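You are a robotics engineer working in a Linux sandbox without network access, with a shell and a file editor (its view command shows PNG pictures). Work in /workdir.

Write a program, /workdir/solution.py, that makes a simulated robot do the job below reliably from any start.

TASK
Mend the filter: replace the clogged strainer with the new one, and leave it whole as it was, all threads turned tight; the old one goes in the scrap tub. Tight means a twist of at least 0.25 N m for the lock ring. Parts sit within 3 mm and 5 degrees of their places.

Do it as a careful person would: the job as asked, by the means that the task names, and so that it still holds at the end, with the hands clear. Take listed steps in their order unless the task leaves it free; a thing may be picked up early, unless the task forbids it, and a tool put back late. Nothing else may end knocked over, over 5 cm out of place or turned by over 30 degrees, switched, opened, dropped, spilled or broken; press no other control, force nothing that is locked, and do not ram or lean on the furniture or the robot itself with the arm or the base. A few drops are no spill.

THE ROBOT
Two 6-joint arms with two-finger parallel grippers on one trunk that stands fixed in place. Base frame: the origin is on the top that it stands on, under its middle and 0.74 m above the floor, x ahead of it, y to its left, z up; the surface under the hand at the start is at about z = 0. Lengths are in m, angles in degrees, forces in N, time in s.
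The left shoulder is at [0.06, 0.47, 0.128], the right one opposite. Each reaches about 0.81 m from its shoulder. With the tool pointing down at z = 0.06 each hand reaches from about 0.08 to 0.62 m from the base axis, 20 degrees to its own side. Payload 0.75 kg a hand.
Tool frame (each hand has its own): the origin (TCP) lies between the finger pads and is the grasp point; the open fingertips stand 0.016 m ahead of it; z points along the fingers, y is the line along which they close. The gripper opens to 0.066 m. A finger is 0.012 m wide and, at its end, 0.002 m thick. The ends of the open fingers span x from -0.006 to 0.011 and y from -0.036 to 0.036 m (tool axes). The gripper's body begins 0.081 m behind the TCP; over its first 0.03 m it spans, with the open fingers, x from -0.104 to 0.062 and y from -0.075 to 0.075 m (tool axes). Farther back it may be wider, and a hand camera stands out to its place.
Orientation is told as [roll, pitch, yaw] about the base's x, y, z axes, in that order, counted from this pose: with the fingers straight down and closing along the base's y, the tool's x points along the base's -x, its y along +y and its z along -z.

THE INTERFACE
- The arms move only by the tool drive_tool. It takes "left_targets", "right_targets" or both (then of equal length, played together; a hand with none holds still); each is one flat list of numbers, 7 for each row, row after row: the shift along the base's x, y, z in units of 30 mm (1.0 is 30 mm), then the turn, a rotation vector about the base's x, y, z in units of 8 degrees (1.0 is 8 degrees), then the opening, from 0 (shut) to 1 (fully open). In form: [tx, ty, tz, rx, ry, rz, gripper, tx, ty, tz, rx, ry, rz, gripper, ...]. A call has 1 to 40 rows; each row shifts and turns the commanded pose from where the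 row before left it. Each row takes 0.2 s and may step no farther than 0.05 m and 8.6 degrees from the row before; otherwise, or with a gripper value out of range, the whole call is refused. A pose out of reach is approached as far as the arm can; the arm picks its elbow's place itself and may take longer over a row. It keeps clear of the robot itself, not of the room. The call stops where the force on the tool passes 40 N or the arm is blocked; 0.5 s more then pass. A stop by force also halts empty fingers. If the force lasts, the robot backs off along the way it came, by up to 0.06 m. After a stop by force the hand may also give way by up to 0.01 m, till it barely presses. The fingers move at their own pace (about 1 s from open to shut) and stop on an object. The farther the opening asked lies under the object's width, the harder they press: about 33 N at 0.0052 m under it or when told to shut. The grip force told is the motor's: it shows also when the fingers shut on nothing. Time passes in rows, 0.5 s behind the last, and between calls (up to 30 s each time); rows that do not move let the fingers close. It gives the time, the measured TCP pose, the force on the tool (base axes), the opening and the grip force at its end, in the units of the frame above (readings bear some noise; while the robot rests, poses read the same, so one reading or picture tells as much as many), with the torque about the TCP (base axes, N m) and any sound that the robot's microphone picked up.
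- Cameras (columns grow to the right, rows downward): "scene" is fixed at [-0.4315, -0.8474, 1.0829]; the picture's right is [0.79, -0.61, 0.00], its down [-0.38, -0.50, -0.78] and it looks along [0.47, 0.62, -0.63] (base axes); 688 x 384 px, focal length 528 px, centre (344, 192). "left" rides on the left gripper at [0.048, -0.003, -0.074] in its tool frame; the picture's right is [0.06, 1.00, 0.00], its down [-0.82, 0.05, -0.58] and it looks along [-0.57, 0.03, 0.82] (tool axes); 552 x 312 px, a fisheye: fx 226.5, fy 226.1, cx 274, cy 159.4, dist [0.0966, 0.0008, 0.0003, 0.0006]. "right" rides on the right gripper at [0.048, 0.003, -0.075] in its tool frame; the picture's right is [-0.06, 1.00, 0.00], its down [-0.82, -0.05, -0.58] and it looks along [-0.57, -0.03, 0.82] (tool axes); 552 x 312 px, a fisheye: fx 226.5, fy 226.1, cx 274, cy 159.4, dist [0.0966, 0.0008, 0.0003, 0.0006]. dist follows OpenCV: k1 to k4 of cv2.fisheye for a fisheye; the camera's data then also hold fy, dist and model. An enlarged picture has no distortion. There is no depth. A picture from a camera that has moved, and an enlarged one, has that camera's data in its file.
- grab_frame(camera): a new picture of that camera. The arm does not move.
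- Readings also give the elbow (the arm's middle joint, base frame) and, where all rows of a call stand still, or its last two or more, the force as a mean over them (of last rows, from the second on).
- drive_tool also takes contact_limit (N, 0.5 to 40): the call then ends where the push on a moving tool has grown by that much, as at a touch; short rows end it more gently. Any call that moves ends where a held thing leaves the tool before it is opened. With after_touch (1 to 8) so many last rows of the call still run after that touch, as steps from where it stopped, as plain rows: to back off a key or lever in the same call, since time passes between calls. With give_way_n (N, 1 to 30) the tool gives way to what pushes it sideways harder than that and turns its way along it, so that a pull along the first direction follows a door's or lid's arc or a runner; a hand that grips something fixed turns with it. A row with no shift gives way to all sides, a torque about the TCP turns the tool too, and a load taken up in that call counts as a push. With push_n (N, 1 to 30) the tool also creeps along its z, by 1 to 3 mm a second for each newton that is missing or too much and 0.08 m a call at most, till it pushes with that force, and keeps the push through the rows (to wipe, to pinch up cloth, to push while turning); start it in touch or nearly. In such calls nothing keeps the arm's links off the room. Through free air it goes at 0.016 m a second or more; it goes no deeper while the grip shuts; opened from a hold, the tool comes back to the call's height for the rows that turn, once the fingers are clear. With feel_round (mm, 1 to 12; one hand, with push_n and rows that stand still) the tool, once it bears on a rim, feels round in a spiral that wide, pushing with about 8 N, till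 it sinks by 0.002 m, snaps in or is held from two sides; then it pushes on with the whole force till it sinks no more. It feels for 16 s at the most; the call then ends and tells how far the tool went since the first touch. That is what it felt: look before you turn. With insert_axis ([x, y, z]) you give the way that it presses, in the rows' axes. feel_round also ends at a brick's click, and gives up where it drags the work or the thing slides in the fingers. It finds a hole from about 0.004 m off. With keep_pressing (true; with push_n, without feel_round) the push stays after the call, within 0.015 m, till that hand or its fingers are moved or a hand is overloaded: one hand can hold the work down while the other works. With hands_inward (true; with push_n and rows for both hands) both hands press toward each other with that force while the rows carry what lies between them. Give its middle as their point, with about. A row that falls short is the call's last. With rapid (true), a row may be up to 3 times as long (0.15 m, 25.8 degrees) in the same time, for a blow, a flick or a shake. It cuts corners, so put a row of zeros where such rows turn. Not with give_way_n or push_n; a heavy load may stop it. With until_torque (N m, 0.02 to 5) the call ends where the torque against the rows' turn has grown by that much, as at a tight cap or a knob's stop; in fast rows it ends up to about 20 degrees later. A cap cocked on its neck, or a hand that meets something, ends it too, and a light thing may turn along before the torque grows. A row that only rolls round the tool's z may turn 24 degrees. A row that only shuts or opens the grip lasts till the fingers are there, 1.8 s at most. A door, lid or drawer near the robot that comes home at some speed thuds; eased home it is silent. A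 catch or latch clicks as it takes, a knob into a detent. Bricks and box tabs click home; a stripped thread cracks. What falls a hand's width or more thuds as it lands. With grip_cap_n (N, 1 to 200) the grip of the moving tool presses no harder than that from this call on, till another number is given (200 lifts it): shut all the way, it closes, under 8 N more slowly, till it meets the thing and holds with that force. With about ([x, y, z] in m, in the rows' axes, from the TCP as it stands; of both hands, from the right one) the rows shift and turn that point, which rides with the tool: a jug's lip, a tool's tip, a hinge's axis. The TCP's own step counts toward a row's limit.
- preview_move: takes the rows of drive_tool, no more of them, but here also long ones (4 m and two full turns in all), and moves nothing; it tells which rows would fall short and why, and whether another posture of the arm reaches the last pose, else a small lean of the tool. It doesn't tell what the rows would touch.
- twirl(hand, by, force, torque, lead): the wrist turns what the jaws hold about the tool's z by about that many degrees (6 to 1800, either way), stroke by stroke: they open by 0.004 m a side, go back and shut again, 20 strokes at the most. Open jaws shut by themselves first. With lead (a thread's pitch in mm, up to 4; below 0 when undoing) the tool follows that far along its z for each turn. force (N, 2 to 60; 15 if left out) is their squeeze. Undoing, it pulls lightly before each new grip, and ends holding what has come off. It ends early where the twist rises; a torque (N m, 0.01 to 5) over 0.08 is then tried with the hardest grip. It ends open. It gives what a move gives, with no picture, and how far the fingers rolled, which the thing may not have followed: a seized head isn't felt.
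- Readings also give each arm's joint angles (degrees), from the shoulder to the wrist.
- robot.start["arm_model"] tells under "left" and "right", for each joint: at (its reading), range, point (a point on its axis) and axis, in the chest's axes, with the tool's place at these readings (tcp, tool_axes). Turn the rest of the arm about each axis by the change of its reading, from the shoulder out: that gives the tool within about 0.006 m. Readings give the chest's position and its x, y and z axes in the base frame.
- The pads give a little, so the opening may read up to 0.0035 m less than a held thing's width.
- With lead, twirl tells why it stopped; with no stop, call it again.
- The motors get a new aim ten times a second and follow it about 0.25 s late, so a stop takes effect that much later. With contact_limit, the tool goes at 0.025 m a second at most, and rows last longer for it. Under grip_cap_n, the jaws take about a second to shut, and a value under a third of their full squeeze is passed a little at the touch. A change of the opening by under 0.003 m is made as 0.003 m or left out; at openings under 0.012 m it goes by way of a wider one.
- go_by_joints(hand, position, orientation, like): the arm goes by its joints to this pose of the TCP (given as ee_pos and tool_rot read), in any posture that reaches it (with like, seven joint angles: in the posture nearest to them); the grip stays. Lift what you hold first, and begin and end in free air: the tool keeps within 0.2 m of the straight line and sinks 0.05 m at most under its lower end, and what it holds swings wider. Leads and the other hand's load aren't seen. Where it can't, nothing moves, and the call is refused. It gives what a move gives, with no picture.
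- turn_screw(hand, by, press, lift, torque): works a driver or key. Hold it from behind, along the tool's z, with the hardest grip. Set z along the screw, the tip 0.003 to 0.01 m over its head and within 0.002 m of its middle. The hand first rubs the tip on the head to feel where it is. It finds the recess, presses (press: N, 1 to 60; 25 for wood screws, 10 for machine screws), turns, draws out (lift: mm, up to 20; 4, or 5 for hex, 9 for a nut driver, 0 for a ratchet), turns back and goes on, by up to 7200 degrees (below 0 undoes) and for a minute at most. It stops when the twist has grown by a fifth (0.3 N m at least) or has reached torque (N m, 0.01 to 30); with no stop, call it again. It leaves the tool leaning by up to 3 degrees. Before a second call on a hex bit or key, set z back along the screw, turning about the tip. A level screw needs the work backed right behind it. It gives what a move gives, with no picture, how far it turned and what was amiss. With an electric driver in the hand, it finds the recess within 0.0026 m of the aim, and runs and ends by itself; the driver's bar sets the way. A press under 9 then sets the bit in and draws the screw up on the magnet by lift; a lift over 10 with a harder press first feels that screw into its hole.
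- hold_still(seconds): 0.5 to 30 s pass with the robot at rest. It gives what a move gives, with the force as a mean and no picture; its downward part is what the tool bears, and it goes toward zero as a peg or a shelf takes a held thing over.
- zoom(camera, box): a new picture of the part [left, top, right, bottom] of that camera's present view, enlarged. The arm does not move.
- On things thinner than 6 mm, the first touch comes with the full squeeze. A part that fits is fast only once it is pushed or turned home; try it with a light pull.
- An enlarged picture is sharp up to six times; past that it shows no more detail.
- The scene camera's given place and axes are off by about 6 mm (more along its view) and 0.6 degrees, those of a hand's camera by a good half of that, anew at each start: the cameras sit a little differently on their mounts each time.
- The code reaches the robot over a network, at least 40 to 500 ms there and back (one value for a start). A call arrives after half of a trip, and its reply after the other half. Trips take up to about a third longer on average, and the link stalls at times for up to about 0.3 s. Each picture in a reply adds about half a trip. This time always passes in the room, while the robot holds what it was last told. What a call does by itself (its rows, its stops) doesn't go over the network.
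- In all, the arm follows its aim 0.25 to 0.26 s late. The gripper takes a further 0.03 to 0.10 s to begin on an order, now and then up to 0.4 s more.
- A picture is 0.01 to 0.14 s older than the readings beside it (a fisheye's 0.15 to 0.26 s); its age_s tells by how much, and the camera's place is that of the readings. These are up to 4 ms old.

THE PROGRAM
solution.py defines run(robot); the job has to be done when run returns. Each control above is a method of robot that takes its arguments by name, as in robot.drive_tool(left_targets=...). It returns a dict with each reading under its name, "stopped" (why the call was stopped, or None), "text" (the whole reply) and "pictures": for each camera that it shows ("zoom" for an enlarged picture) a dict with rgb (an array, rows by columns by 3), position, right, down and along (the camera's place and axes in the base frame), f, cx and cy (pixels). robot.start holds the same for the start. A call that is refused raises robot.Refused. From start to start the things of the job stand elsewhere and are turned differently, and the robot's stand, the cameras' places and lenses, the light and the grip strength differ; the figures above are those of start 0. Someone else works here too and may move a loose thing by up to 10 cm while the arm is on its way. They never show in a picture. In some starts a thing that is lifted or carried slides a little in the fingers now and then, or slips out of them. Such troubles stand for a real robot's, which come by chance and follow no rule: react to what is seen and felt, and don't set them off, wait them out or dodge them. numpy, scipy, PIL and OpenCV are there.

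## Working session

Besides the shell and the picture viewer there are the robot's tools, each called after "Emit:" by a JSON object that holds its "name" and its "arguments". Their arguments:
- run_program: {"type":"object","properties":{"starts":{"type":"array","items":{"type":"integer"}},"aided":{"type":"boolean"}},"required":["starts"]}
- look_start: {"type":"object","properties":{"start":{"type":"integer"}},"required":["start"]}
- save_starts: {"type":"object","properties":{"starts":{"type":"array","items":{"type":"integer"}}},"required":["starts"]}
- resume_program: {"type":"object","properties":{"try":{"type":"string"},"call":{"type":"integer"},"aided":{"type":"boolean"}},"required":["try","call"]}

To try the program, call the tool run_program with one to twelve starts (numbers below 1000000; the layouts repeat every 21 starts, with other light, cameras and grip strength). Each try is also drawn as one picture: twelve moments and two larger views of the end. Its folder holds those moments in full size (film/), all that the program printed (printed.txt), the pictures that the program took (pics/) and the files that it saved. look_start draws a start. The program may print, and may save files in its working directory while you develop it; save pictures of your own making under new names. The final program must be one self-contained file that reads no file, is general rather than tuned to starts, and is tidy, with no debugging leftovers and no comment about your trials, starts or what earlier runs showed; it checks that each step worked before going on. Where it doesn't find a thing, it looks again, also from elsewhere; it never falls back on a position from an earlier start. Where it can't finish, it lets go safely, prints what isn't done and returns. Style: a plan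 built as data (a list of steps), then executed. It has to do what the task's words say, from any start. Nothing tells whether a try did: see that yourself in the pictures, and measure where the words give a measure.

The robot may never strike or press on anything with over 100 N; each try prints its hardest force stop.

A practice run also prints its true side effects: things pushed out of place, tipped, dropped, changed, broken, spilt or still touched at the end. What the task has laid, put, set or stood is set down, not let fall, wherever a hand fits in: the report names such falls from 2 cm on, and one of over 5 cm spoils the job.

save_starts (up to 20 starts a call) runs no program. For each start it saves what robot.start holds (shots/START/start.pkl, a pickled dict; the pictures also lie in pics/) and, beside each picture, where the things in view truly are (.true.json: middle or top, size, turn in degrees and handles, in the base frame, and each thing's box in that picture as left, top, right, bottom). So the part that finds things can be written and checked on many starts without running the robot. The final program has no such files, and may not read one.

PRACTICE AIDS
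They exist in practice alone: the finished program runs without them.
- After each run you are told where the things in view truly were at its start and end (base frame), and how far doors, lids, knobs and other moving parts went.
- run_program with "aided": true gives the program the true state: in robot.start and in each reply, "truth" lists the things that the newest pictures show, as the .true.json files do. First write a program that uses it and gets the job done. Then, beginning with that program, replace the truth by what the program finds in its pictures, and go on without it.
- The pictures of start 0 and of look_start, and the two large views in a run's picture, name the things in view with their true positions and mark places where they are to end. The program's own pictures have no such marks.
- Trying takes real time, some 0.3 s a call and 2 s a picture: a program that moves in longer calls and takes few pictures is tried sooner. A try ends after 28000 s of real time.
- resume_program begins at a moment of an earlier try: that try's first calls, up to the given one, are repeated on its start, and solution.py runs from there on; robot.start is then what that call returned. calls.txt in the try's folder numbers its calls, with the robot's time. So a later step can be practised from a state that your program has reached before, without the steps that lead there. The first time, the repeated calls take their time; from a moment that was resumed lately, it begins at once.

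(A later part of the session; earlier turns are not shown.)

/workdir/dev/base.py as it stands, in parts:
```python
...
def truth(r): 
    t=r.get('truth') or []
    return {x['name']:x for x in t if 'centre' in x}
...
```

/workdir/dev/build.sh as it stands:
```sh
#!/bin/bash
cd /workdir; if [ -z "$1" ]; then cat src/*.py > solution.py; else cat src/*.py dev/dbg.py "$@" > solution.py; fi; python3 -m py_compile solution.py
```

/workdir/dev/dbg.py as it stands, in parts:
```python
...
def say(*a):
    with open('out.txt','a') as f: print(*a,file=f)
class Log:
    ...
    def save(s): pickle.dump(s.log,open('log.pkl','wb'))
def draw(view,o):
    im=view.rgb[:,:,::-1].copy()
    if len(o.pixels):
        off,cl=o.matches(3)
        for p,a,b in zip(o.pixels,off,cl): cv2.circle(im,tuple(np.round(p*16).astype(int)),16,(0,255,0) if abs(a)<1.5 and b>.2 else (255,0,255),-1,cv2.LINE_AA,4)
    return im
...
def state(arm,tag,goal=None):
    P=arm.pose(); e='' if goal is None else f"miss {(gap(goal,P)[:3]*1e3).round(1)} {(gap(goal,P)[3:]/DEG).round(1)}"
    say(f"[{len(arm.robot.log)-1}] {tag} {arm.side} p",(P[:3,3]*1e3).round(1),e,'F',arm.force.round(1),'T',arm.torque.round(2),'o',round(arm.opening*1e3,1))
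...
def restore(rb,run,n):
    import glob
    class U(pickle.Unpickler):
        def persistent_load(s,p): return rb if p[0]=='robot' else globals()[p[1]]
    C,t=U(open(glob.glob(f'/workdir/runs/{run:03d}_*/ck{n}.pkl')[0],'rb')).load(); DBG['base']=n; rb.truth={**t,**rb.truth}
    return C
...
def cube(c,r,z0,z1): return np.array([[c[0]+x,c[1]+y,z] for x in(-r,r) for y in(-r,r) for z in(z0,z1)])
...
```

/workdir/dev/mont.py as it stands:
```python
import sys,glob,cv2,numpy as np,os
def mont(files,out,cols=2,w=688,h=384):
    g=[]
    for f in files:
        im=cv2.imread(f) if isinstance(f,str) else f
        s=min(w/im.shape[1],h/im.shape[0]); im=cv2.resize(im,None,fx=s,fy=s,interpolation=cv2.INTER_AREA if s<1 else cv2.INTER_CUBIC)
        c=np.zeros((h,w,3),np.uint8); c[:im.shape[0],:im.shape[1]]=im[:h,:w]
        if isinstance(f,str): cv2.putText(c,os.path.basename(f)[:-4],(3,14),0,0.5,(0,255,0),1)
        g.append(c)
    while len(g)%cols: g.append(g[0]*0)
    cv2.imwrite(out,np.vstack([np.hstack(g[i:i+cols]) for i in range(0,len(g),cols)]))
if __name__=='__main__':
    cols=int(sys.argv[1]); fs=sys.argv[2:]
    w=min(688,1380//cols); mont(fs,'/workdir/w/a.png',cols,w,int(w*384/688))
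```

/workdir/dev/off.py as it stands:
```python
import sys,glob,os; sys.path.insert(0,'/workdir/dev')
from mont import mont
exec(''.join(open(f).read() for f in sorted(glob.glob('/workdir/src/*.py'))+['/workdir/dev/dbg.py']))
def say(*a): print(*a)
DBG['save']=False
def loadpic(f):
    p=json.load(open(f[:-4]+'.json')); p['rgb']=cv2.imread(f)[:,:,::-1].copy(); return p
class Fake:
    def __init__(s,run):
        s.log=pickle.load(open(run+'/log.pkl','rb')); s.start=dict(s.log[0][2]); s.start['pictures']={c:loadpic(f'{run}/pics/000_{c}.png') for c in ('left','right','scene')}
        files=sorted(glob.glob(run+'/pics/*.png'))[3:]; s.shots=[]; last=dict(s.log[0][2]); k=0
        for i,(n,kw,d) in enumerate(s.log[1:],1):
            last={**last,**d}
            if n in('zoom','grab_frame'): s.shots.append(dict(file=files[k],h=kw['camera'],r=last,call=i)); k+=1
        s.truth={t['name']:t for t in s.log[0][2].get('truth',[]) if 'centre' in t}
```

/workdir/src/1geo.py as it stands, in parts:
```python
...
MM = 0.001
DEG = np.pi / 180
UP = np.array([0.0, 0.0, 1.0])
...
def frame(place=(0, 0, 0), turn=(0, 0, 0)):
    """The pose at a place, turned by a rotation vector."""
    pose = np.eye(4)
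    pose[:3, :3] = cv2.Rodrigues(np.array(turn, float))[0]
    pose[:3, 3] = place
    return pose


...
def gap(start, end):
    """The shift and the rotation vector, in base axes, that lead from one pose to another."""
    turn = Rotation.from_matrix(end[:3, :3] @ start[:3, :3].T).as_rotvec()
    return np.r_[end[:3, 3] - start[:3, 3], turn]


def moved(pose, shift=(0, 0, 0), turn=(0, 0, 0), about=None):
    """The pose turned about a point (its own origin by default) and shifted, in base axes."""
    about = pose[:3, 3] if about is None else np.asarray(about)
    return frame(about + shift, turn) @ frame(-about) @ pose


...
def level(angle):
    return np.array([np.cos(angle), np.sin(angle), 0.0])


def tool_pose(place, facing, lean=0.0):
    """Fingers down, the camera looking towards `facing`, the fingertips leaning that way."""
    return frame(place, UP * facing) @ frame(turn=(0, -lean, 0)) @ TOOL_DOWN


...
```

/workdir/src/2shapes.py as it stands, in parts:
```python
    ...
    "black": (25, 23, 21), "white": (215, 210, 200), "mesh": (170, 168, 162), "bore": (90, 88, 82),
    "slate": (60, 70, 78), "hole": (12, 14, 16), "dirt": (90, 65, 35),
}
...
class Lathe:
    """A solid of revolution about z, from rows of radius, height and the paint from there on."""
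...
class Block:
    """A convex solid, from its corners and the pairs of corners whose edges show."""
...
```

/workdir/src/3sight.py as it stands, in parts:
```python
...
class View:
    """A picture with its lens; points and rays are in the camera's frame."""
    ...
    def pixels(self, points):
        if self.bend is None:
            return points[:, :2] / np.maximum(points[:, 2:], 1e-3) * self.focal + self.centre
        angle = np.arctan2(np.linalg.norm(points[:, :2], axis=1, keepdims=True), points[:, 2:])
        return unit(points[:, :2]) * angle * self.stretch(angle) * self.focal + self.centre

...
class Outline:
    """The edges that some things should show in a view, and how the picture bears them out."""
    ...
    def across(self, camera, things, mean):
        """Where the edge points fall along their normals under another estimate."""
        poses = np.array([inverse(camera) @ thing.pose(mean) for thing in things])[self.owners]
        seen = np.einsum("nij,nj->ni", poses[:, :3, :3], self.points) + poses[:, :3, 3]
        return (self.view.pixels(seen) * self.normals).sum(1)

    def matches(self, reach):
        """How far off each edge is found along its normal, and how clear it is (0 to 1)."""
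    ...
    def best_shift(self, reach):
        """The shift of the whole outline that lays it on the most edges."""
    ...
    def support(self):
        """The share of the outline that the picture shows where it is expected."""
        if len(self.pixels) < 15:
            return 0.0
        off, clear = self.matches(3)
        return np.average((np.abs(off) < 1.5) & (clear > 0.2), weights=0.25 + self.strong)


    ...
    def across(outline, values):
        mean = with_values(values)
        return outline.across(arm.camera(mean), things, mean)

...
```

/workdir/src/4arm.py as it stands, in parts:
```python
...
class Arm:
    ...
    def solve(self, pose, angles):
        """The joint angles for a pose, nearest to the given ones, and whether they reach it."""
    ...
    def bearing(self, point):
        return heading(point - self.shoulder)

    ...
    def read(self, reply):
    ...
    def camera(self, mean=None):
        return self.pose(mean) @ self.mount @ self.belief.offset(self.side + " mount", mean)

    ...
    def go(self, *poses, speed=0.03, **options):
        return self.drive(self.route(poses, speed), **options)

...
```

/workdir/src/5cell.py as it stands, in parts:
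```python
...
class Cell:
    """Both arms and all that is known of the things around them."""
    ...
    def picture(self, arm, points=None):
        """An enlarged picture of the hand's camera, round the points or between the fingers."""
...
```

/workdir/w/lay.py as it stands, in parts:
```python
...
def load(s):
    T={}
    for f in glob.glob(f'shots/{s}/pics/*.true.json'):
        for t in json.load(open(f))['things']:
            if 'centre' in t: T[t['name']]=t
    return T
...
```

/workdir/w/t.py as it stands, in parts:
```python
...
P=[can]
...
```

View /workdir/w/a.png

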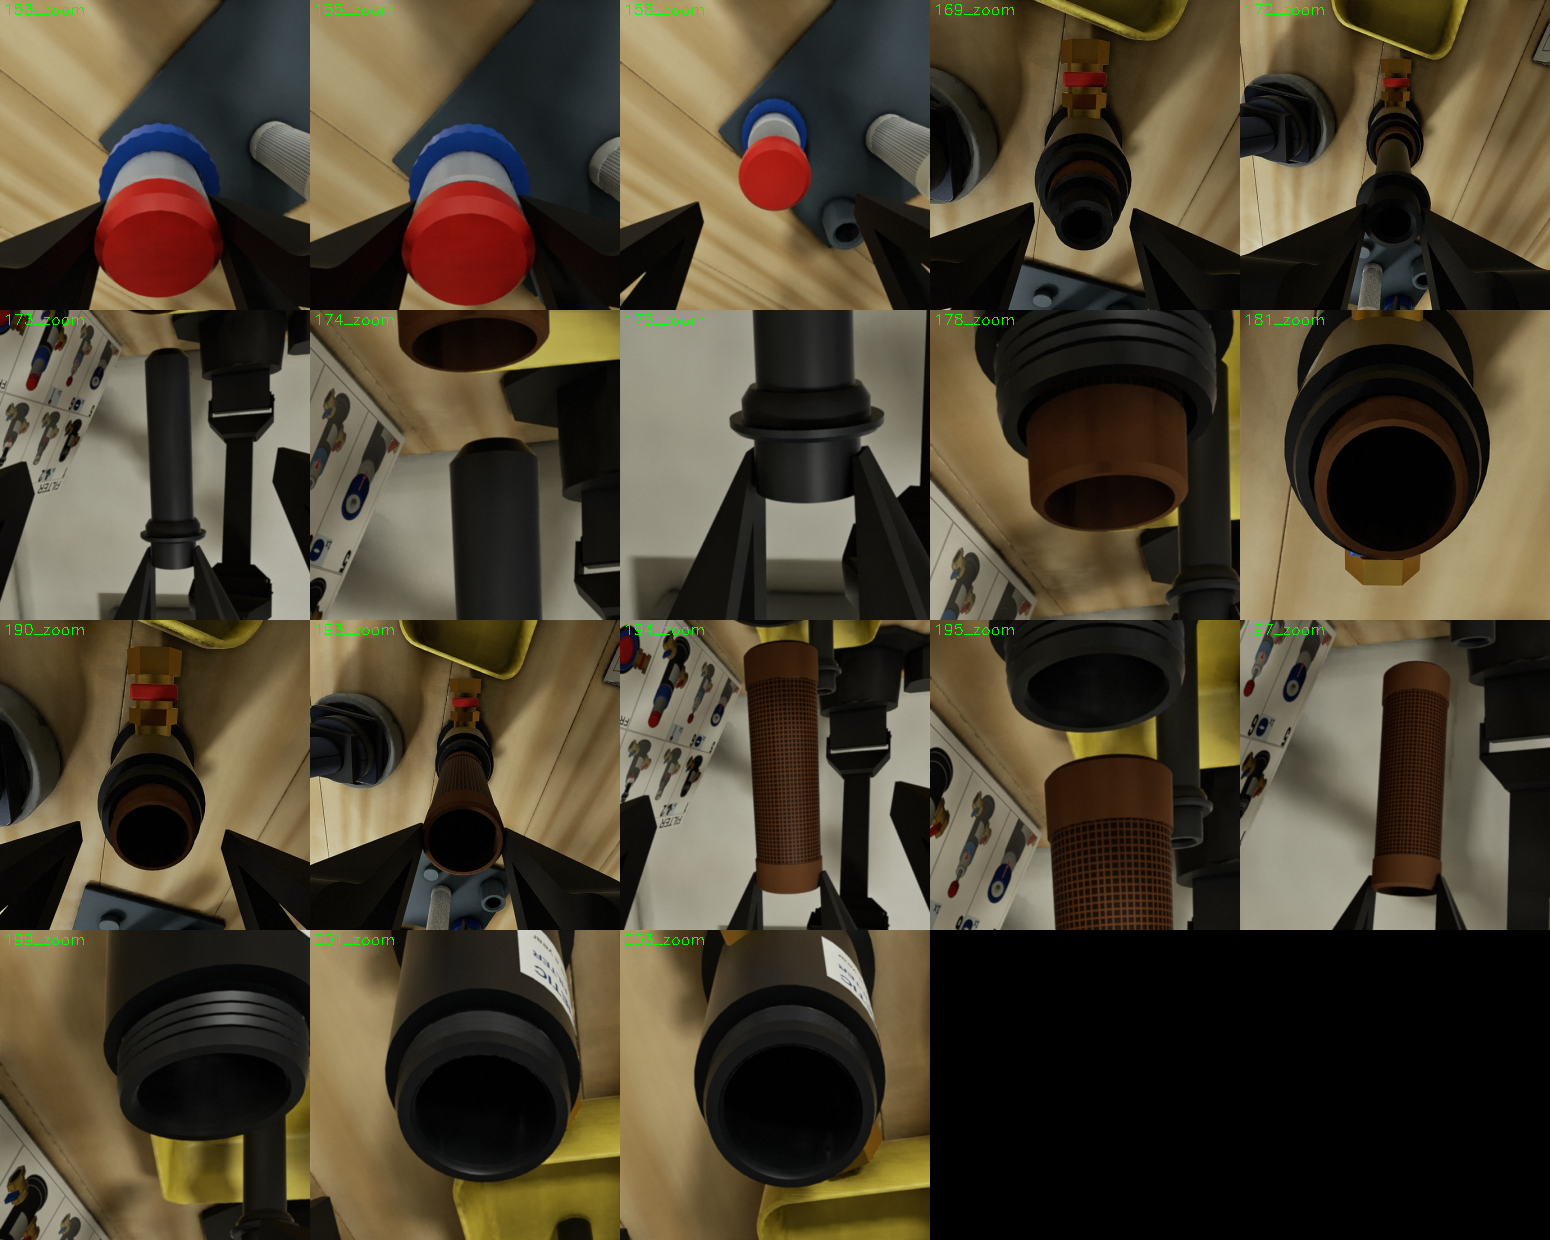

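```bash
cd /workdir
cat > dev/shp.py <<'EOF'
# offline shape fitting
exec(open('/workdir/dev/off.py').read())
from scipy.spatial import cKDTree
class Fix:
    def __init__(s,solids,P): s.solids=solids; s.P=P
    def pose(s,mean=None): return s.P
def shots(run,ck):
    d=glob.glob(f'/workdir/runs/{run:03d}_*')[0]; log=pickle.load(open(d+'/log.pkl','rb'))
    class RB: truth={}
    C=restore(RB(),*ck); n=sum(x[0] in('zoom','grab_frame') for x in log)
    files=sorted(glob.glob(d+'/pics/*.png'))[-n:]; out={}; last=dict(log[0][2]); k=0; T=dict(C.robot.truth)
    for name,kw,r in log[1:]:
        last={**last,**r}
        for t in r.get('truth') or []:
            if 'centre' in t: T[t['name']]=t
        if name in('zoom','grab_frame'):
            f=files[k]; k+=1
            if kw['camera']=='scene': continue
            a=getattr(C,kw['camera']); a.read(last)
            out[int(os.path.basename(f)[:3])]=dict(view=View(loadpic(f)),cam=a.camera(),T=dict(T),fing=[Fix(x.solids,x.pose()) for x in a.fingers])
    return out
def foot(t,h): return frame(np.array(t['centre'])-UP*h*MM/2)
def shapefit(obs,build,p0,fixed=(),sched=(0,14,10,7,5,4,3,3,2,2),out='/workdir/w/a.png',cols=3,size=500):
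    # obs: list of (shot,[(key,pose),...]); build(p)->dict key->solids
    p=dict(p0); keys=[k for k in p if k not in fixed]; n=len(keys)
    idx=[]; k=n
    for s,items in obs: idx.append([k+5*i for i in range(len(items))]); k+=5*len(items)
    poses=[[P.copy() for _,P in items] for _,items in obs]
    def ol(j,S,PP): s,items=obs[j]; return Outline(s['view'],s['cam'],[Fix(S[key],P) for (key,_),P in zip(items,PP)],s['fing'],None)
    def nud(P,d): return P@frame(UP*.06)@frame(d[:3]*MM,[d[3]*DEG,d[4]*DEG,0])@frame(-UP*.06)
    for it,reach in enumerate(sched):
        S=build(p); Sp=[build({**p,q:p[q]+0.15}) for q in keys] if it>=3 else []
        H=np.diag([0.3]*n+[0.02,0.02,0.05,0.5,0.5]*((k-n)//5)); g=np.zeros(k)
        for j,(s,items) in enumerate(obs):
            o=ol(j,S,poses[j]); J=np.zeros((len(o.pixels),k)); th=lambda PP:[Fix(None,P) for P in PP]
            h=o.across(s['cam'],th(poses[j]),None)
            for i in range(len(items)):
                for c in range(5):
                    PP=list(poses[j]); PP[i]=nud(PP[i],np.eye(5)[c]*.01); J[:,idx[j][i]+c]=(o.across(s['cam'],th(PP),None)-h)/.01
            for q,S2 in enumerate(Sp):
                o2=ol(j,S2,poses[j]); d,nn=cKDTree(np.c_[o2.points*1e3,o2.normals*2]).query(np.c_[o.points*1e3,o.normals*2])
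                J[:,q]=np.where(d<0.45,((o2.pixels[nn]-o.pixels)*o.normals).sum(1)/0.15,0)
            if reach: off,cl=o.matches(reach); w=cl/(1+(off/(0.5*reach))**2)**2
            else: off=o.normals@o.best_shift(60); w=np.full(len(off),.05)
            H+=(J.T*w)@J; g+=J.T@(w*off)
        d=np.linalg.solve(H,g)
        for q,key in enumerate(keys): p[key]+=d[q]
        for j in range(len(obs)):
            for i in range(len(poses[j])): poses[j][i]=nud(poses[j][i],d[idx[j][i]:idx[j][i]+5])
    sd=np.sqrt(np.diag(np.linalg.inv(H))); print({q:(round(float(p[q]),2),round(float(sd[i]),2)) for i,q in enumerate(keys)})
    ims=[]
    for j,(s,items) in enumerate(obs):
        o=ol(j,build(p),poses[j]); v=copy.copy(s['view']); v.rgb=(255*(v.rgb/255.)**0.6).astype(np.uint8); ims.append(draw(v,o))
        print(j,round(o.support(),2),[(gap(a,b)/[MM,MM,MM,DEG,DEG,DEG])[:5].round(1) for (_,a),b in zip(items,poses[j])])
    mont(ims,out,cols,size,size); return p
import copy
EOF
cat > w/s1.py <<'EOF'
exec(open('/workdir/dev/shp.py').read())
A=shots(14,(14,116)); B=shots(16,(16,173))
p0=dict(cr=28.8,cz=101.3,nr=24.6,nz=113.5,tr=23.5,tc=21.8,br=19.8,bz=114, sr=18.5,mr=17.8,b0=14,b1=104,ch=118,cr2=16.8,ir=15.5,
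        hr=10.6,h0=7.5,h1=3,p0=83,p1=86,pr=15,f0=92,f1=93,f2=95,fr=18,fr2=16.5,co=12.3,cc=9.5,cb=7.6,cbz=108)
def build(p):
    g=type('P',(),p)
    return dict(can=[Lathe((36,0,'black'),(36,5.8),(28.8,11),(g.cr,g.cz),(g.nr,g.cz),(g.nr,g.nz),(g.tr,116),(g.tc,116),(g.br,g.bz,'hole'),(g.br,12),(0,12))],
     old=[Lathe((g.ir,0,'dirt'),(g.sr,0),(g.sr,g.b0),(g.mr,g.b0),(g.mr,g.b1),(g.sr,g.b1),(g.sr,g.ch),(g.cr2,120),(g.ir,120,'hole'),(g.ir,0))],
     sh=[Lathe((0,0,'black'),(g.h0,0),(g.hr,g.h1),(g.hr,g.p0),(g.pr-2.5,g.p0),(g.pr,g.p1),(g.pr,g.f0),(g.fr,g.f0),(g.fr,g.f1),(g.fr2,g.f2),(g.co,g.f2),(g.co,110),(g.cc,110),(g.cb,g.cbz,'hole'),(g.cb,10),(0,10))])
def it(s,*ks):
    N=dict(can=('filter canister',116),old=('clogged strainer',120),sh=('magnet sheath',110))
    return (s,[(k,foot(s['T'][N[k][0]],N[k][1])) for k in ks])
obs=[it(A[131],'can','old','sh'),it(A[133],'can','old','sh'),it(A[138],'can','old','sh'),it(B[173],'sh'),it(B[175],'sh'),it(B[174],'sh','old'),it(B[178],'can','old'),it(B[181],'can','old'),it(B[194],'old'),it(B[195],'can','old'),it(B[199],'can'),it(B[201],'can')]
shapefit(obs,build,p0,fixed=('cr','sr','f0'),cols=4,size=400)
EOF
python3 w/s1.py
```

```text
{'cz': (100.17, 0.04), 'nr': (24.86, 0.02), 'nz': (112.71, 0.06), 'tr': (23.84, 0.02), 'tc': (21.89, 0.13), 'br': (19.67, 0.04), 'bz': (114.28, 0.11), 'mr': (17.75, 0.03), 'b0': (15.39, 0.05), 'b1': (103.96, 0.04), 'ch': (118.41, 0.05), 'cr2': (16.94, 0.03), 'ir': (15.41, 0.02), 'hr': (11.36, 0.02), 'h0': (7.67, 0.15), 'h1': (4.02, 0.07), 'p0': (83.82, 0.04), 'p1': (87.7, 0.14), 'pr': (14.84, 0.05), 'f1': (93.83, 0.03), 'f2': (95.15, 0.03), 'fr': (17.91, 0.04), 'fr2': (16.6, 0.06), 'co': (12.41, 0.03), 'cc': (9.72, 0.04), 'cb': (7.7, 0.04), 'cbz': (108.0, 0.08)}
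0 0.49 [array([-0.3, -1.5, -0.4,  0.8,  0.1]), array([ 0.1, -8. ,  1. , -3.7, -0.5]), array([-1.5, -1.6,  0.4, -0.1,  0.4])]
1 0.42 [array([15. ,  1.1,  0.6, -0.6, -1.7]), array([11.5, 15.3, -1.5,  6.9, -0.2]), array([12.6,  1.7, -0.2,  0. , -1.1])]
2 0.68 [array([1. , 0.5, 0. , 0.3, 0. ]), array([ 5.5, -7.9, -2.1, -4.1, -2.5]), array([ 0.3, -0.1, -0.4, -0.2,  0.1])]
3 0.83 [array([-2.5,  0.3, -4.2, -0.6,  0.2])]
4 0.72 [array([-2.5,  1.2, -3.9,  0.1,  0.2])]
5 0.88 [array([-2.4,  1.4, -4.6, -0.1,  0.2]), array([-2.1, -0.2, -4. , -0.5, -0.1])]
6 0.62 [array([-1.4, -4.5, -3.9, -2. ,  0. ]), array([-1.8, -1.2, -4.2, -0.6, -0.1])]
7 0.82 [array([ 1.1,  0.3,  0.3,  0.3, -0. ]), array([ 0.5, -0.1, -0.4,  0. ,  0. ])]
8 0.78 [array([-2.3,  0.1, -3.6, -1.9,  0.2])]
9 0.58 [array([-2.6, -1.8, -4.1, -1.4,  0.3]), array([-2.4,  0.1, -4.2, -0.7,  0. ])]
10 0.07 [array([-12.9,   1.7,  -9. ,  -2.5,   1.9])]
11 0.63 [array([-0.3,  0. , -1.4, -0.3,  0.2])]
```

View /workdir/w/a.png

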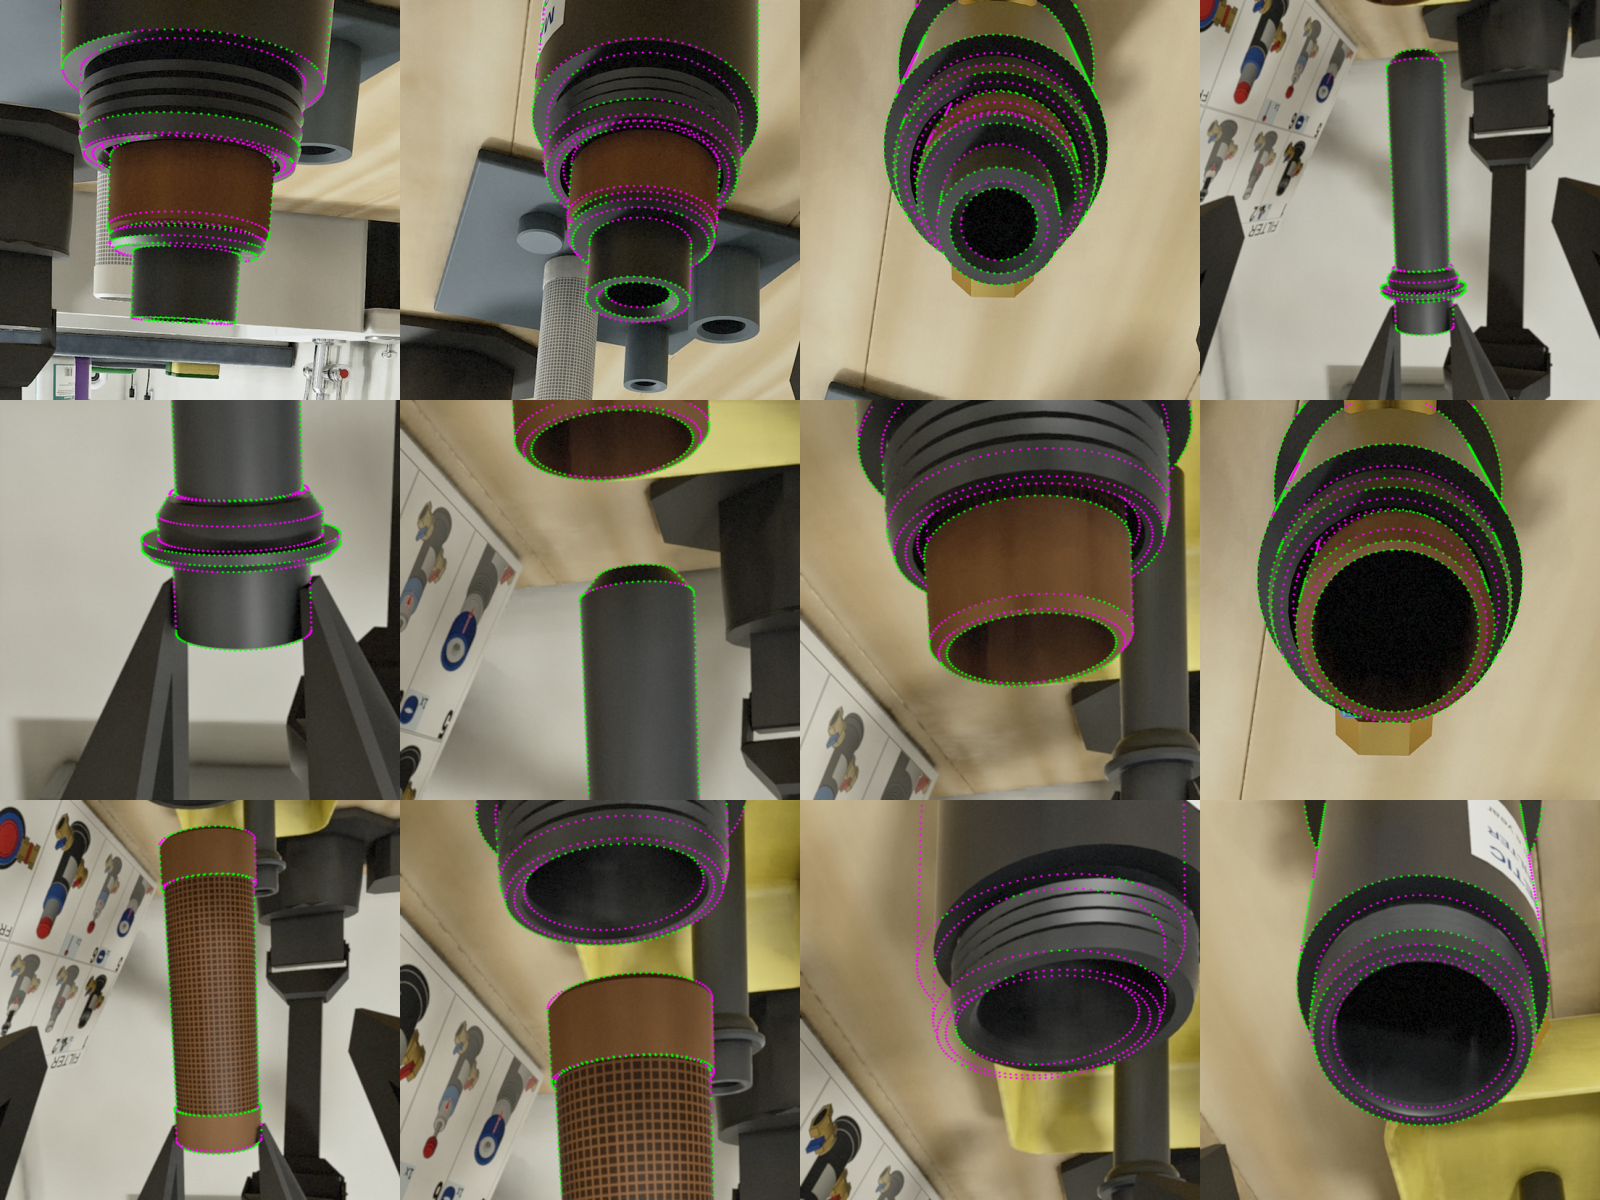

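```bash
cd /workdir; cat > w/s2.py <<'EOF'
exec(open('/workdir/dev/shp.py').read())
A=shots(14,(14,116)); B=shots(16,(16,173))
p0=dict(rr=6.4,r0=4.4,r1=2.2,ri=25.5,rz=-14.6,lr=21.8,lt=38,lt2=20.8,k0=39.1,kr=21.3,k1=51.8,kt=17.9,rt=21,rin=22.2, sb=18.3,sb2=18.5,b0=15.5,sc=0.6,sr=18.5)
def build(p):
    g=type('P',(),p)
    return dict(st=[Lathe((0,-66.2,'grey'),(g.r0,-66.2),(g.rr,-66.2+g.r1),(g.rr,0)),
       Lathe((g.ri,g.rz+17,'blue'),(g.ri,g.rz),(29.6,g.rz),(29.6,g.rz+g.rt),(g.rin,g.rz+g.rt),(g.rin,g.rz+17)),
       Lathe((0,0,'grey'),(25,0),(25,3),(g.lr,3),(g.lr,g.lt),(g.lt2,39)),Lathe((20,g.k0,'red'),(g.kr,g.k0),(g.kr,g.k1),(g.kt,55.8),(0,55.8))],
     old=[Lathe((15.4,0,'dirt'),(g.sb-g.sc,0),(g.sb,g.sc),(g.sb2,g.b0),(17.75,g.b0),(17.75,104),(g.sr,104),(g.sr,118.4),(16.95,120),(15.4,120,'hole'),(15.4,0))])
def lidp(s):
    l=np.array(s['T']['filter lid']['centre']); m=np.array(s['T']['red magnet']['centre']); 
    return frame(l-UP*.0195)
obs=[(A[k],[('st',lidp(A[k]))]) for k in (122,129)]+[(B[k],[('st',lidp(B[k]))]) for k in (153,)]
obs.append((A[127],[('st',moved(lidp(A[127]),turn=(4*DEG,0,0),about=A[127]['T']['filter lid']['centre']))]))
obs+=[(B[k],[('old',foot(B[k]['T']['clogged strainer'],120))]) for k in (194,195)]
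shapefit(obs,build,p0,fixed=('lr',),cols=3,size=520)
EOF
python3 w/s2.py
```

```text
{'rr': (5.27, 0.07), 'r0': (4.31, 0.19), 'r1': (2.34, 0.07), 'ri': (26.55, 0.14), 'rz': (-14.1, 0.08), 'lt': (37.62, 0.15), 'lt2': (19.87, 1.83), 'k0': (38.41, 0.14), 'kr': (21.17, 0.05), 'k1': (51.04, 0.14), 'kt': (17.9, 0.09), 'rt': (21.15, 0.08), 'rin': (22.27, 0.23), 'sb': (18.21, 0.06), 'sb2': (18.38, 0.07), 'b0': (15.43, 0.08), 'sc': (-0.15, 0.07), 'sr': (18.47, 0.1)}
0 0.64 [array([-0.2,  0.2,  0.4, -0.1, -0.1])]
1 0.69 [array([-1.2, -1.1,  0.7,  0.1, -0.1])]
2 0.6 [array([ 5. ,  2.8, -1.2,  0.7, -0.4])]
3 0.43 [array([ 1.4, 26.7, -3.3,  0.5,  0.3])]
4 0.78 [array([-2.2,  0.4, -3.6, -1.6,  0.1])]
5 0.73 [array([-2.1,  0.4, -4.2, -0.4, -0.4])]
```

View /workdir/w/a.png

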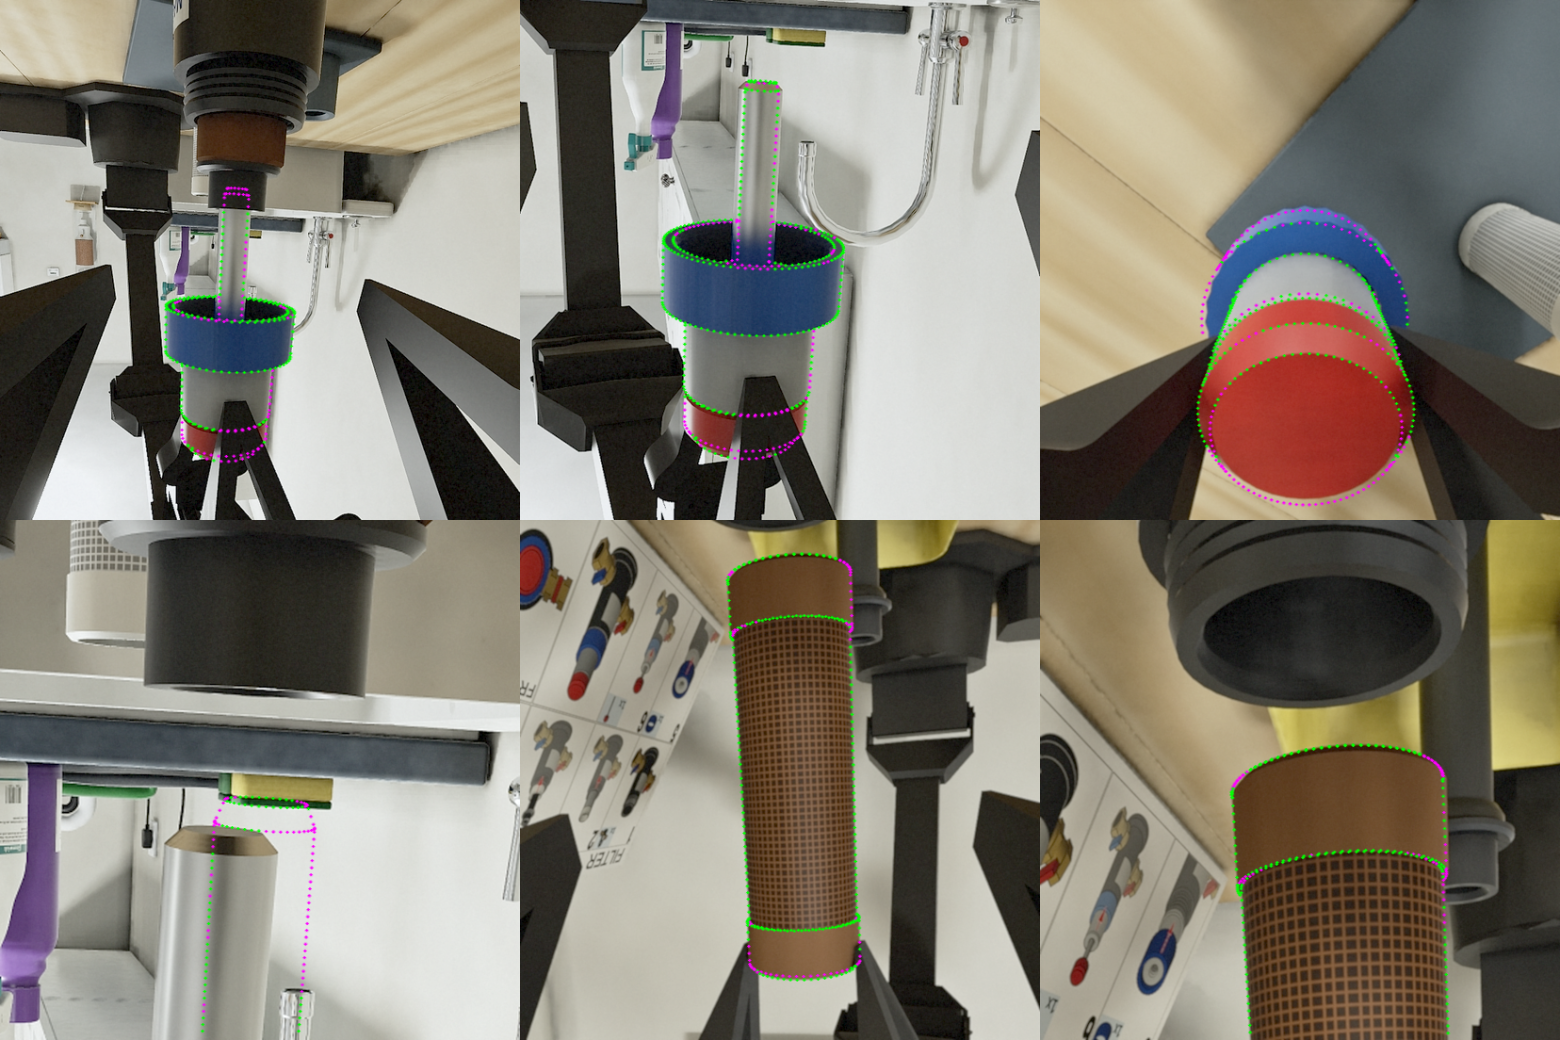

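```bash
cd /workdir; cat > src/2zparts.py <<'EOF'
CANISTER = Lathe((36, 0, "black"), (36, 5.8), (28.8, 11), (28.8, 100.7), (24.9, 100.7), (24.9, 114),
                 (23.8, 116), (21.9, 116), (19.7, 114.2, "hole"), (19.7, 12), (0, 12))
RING = Lathe((26.5, 17, "blue"), (26.5, 0), (29.6, 0), (29.6, 21), (22.2, 21), (22.2, 17))
LID = Lathe((0, 0, "grey"), (25, 0), (25, 3), (21.8, 3), (21.8, 38), (20.8, 39))
KNOB = Lathe((20, 39, "red"), (21.3, 39), (21.3, 51.6), (17.9, 55.8), (0, 55.8))
ROD = Lathe((0, -66.2, "grey"), (3.6, -66.2), (6.5, -63.5), (6.5, 0))
SHEATH = Lathe((0, 0, "black"), (7.7, 0), (11.4, 4), (11.4, 83.8), (12.3, 83.8), (14.8, 87.7), (14.8, 92),
               (17.9, 92), (17.9, 93.8), (16.6, 95.1), (12.4, 95.1), (12.4, 110), (9.7, 110),
               (7.7, 108, "hole"), (7.7, 10), (0, 10))
NEW_STRAINER, OLD_STRAINER = (
    Lathe((15.4, 0, band), (18.4, 0), (18.4, 15.5), (17.8, 15.5, mesh), (17.8, 104, band), (18.5, 104),
          (18.5, 118.4), (16.9, 120), (15.4, 120, bore), (15.4, 0))
    for band, mesh, bore in (("white", "mesh", "bore"), ("dirt", "dirt", "hole")))
SQUARE = [(1, 1), (-1, 1), (-1, -1), (1, -1)]
PLATE = Block([(100 * x, 100 * y, z) for z in (0, 8.5) for x, y in SQUARE],
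              [(k + i, k + (i + 1) % 4) for k in (0, 4) for i in range(4)], "slate")
WIDE_SOCKET = Lathe((20.7, 9, "slate"), (20.7, 54), (15.5, 54), (12.6, 50.8, "hole"), (12.6, 9))
NARROW_SOCKET = Lathe((16.45, 9, "slate"), (16.45, 54), (11.3, 54), (8.3, 50.8, "hole"), (8.3, 9))
STUB = Lathe((13.15, 9, "slate"), (13.15, 19), (0, 19))
EOF
sed -i 's/"dirt": (90, 65, 35)/"dirt": (95, 48, 20)/' src/2shapes.py
```

```text
(no output)
```

Emit:
{"name": "save_starts", "arguments": {"starts": [21,22,23,33,36,39,43,64]}}

```text
shots/21: start.pkl, pics/000_scene.true.json, pics/000_right.true.json, pics/000_left.true.json
shots/22: start.pkl, pics/000_scene.true.json, pics/000_right.true.json, pics/000_left.true.json
shots/23: start.pkl, pics/000_scene.true.json, pics/000_right.true.json, pics/000_left.true.json
shots/33: start.pkl, pics/000_scene.true.json, pics/000_right.true.json, pics/000_left.true.json
shots/36: start.pkl, pics/000_scene.true.json, pics/000_right.true.json, pics/000_left.true.json
shots/39: start.pkl, pics/000_scene.true.json, pics/000_right.true.json, pics/000_left.true.json
shots/43: start.pkl, pics/000_scene.true.json, pics/000_right.true.json, pics/000_left.true.json
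shots/64: start.pkl, pics/000_scene.true.json, pics/000_right.true.json, pics/000_left.true.json
```

```bash
cd /workdir; python3 - <<'EOF'
import sys,glob,json; sys.path.insert(0,'dev')
from mont import mont
def load(s):
    T={}
    for f in glob.glob(f'shots/{s}/pics/*.true.json'):
        for t in json.load(open(f))['things']:
            if 'centre' in t: T[t['name']]=t
    return T
for s in (0,21,1,22,43,64,2,23,12,33,15,36,18,39):
    T=load(s); print(s,[(n[:8],T[n]['centre'],T[n]['yaw'],T[n]['tilt']) for n in ('filter canister','strainer') if n in T])
mont([glob.glob(f'shots/{s}/pics/*right.png')[0] for s in list(range(20))+[21,22,23,33,36,39,43,64]],'w/a.png',5,300,170)
EOF
```

```text
0 [('filter c', [0.129, 0.023, 0.058], -78.0, 0), ('strainer', [0.145, -0.233, 0.069], -163.0, 0)]
21 [('filter c', [0.129, 0.023, 0.058], -78.0, 0), ('strainer', [0.145, -0.233, 0.069], -163.0, 0)]
1 [('filter c', [0.254, 0.066, 0.058], -108.0, 0), ('strainer', [0.141, -0.206, 0.018], 85.0, 90)]
22 [('filter c', [0.254, 0.066, 0.058], -108.0, 0), ('strainer', [0.141, -0.206, 0.018], 85.0, 90)]
43 [('filter c', [0.254, 0.066, 0.058], -108.0, 0), ('strainer', [0.141, -0.206, 0.018], 85.0, 90)]
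64 [('filter c', [0.254, 0.066, 0.058], -108.0, 0), ('strainer', [0.141, -0.206, 0.018], 85.0, 90)]
2 [('filter c', [0.291, 0.056, 0.058], -81.0, 0), ('strainer', [0.312, -0.221, 0.069], 66.0, 0)]
23 [('filter c', [0.291, 0.056, 0.058], -81.0, 0), ('strainer', [0.312, -0.221, 0.069], 66.0, 0)]
12 [('filter c', [0.186, 0.079, 0.058], -86.0, 0), ('strainer', [0.032, -0.245, 0.019], -93.0, 90)]
33 [('filter c', [0.186, 0.079, 0.058], -86.0, 0), ('strainer', [0.032, -0.245, 0.019], -93.0, 90)]
15 [('filter c', [0.27, 0.091, 0.058], -91.0, 0), ('strainer', [0.122, -0.258, 0.019], 99.0, 90)]
36 [('filter c', [0.27, 0.091, 0.058], -91.0, 0), ('strainer', [0.122, -0.258, 0.019], 99.0, 90)]
18 [('filter c', [0.245, 0.008, 0.058], -73.0, 0), ('strainer', [0.31, -0.084, 0.018], 167.0, 90)]
39 [('filter c', [0.245, 0.008, 0.058], -73.0, 0), ('strainer', [0.31, -0.084, 0.018], 167.0, 90)]
```

View /workdir/w/a.png

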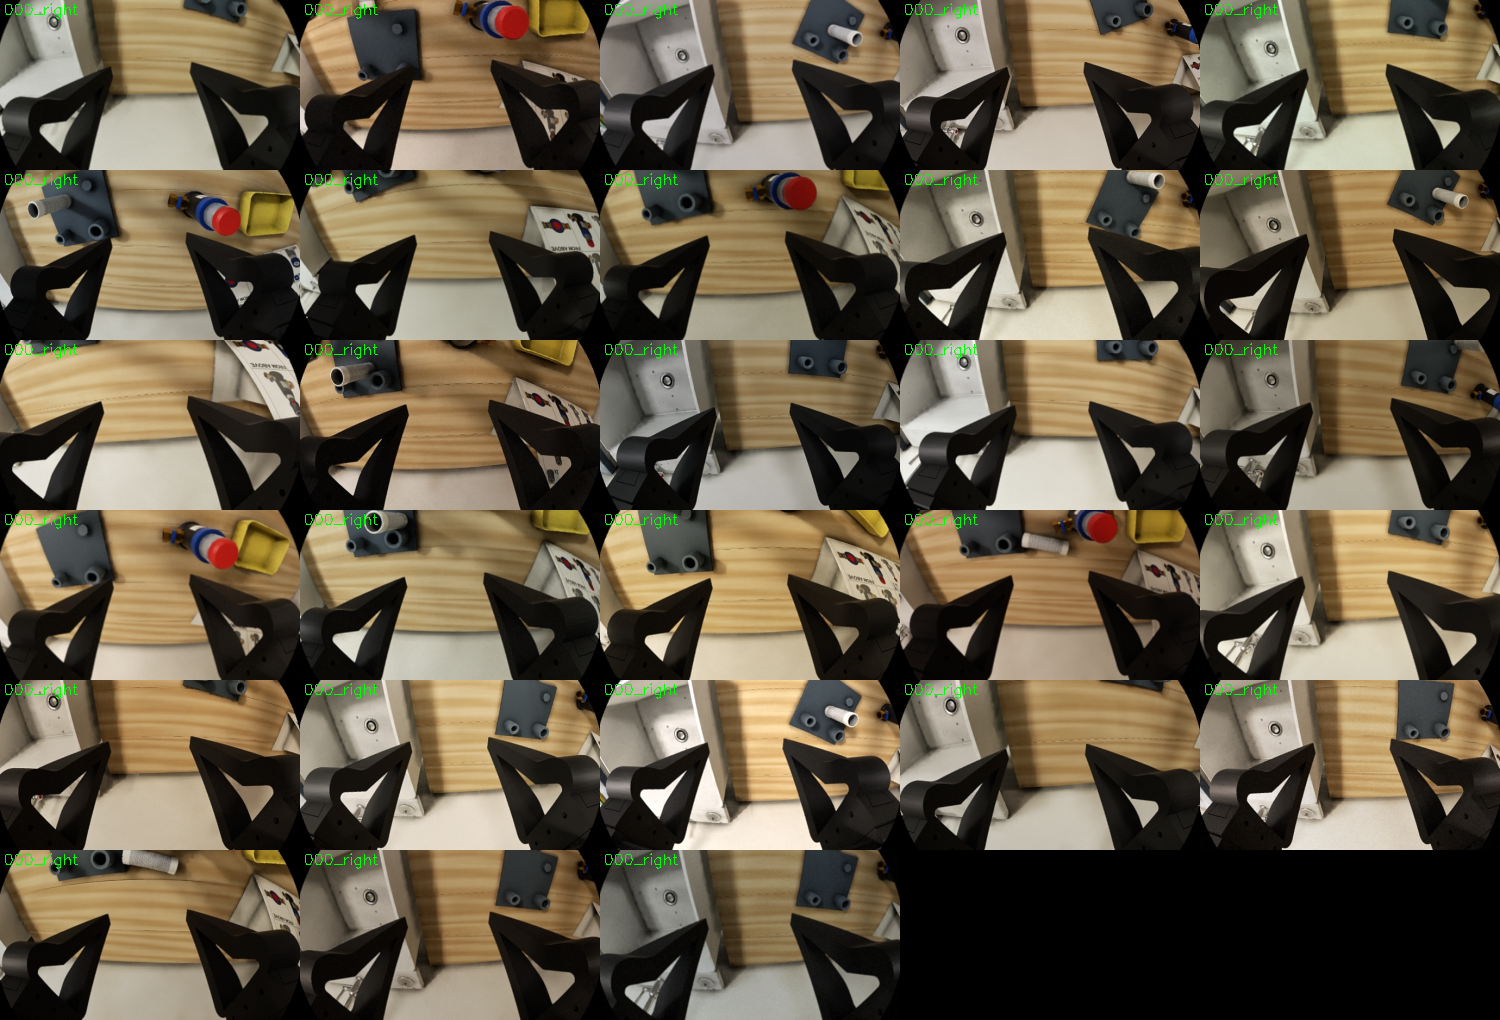

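```bash
cd /workdir
cat > dev/e13.py <<'EOF'
def run(robot):
    rb=Log(robot); DBG['rb']=rb
    try:
        C=Cell(rb); L,R=C.left,C.right; rng=np.random.default_rng(0)
        def look(A,x,y,f,z=0.29,lean=-15):
            A.go(tool_pose([x,y,z],f*DEG,lean*DEG),speed=0.04); rb.grab_frame(camera=A.side)
        look(R,0.24,-0.22,55); C.picture(R)
        look(L,0.18,0.19,-65); C.picture(L)
        look(L,0.22,0.10,-65,0.27,-5)
        look(R,0.10,-0.22,80); look(R,0.30,-0.14,55,0.27,-5)
        t=rb.truth['strainer']; s=np.array(t['centre'])
        if t['tilt']>45:
            for da in (0,180):
                for sg in (0,):
                    f=(t['yaw']+da)*DEG
                    try:
                        R.go(tool_pose([s[0],s[1],0.25],R.bearing(s)),speed=0.04)
                        for k in (0,90):
                            R.go(tool_pose([s[0],s[1],0.22]-0.06*level(f+k*DEG),f+k*DEG),speed=0.04); C.picture(R,cube(s,0.07,0,0.04))
                    except Trouble as e: say(e)
        p=tool_pose([0.2,-0.06,0.25],0); R.go(p)
        for k in range(14):
            d=rng.normal(size=3)*[0.002,0.002,0.002]*(1+4*(k%3==0)); g=moved(p,d); R.go(g,speed=0.015); state(R,'small',g)
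    finally: rb.save()
EOF
dev/build.sh dev/e13.py
```

```text
(no output)
```

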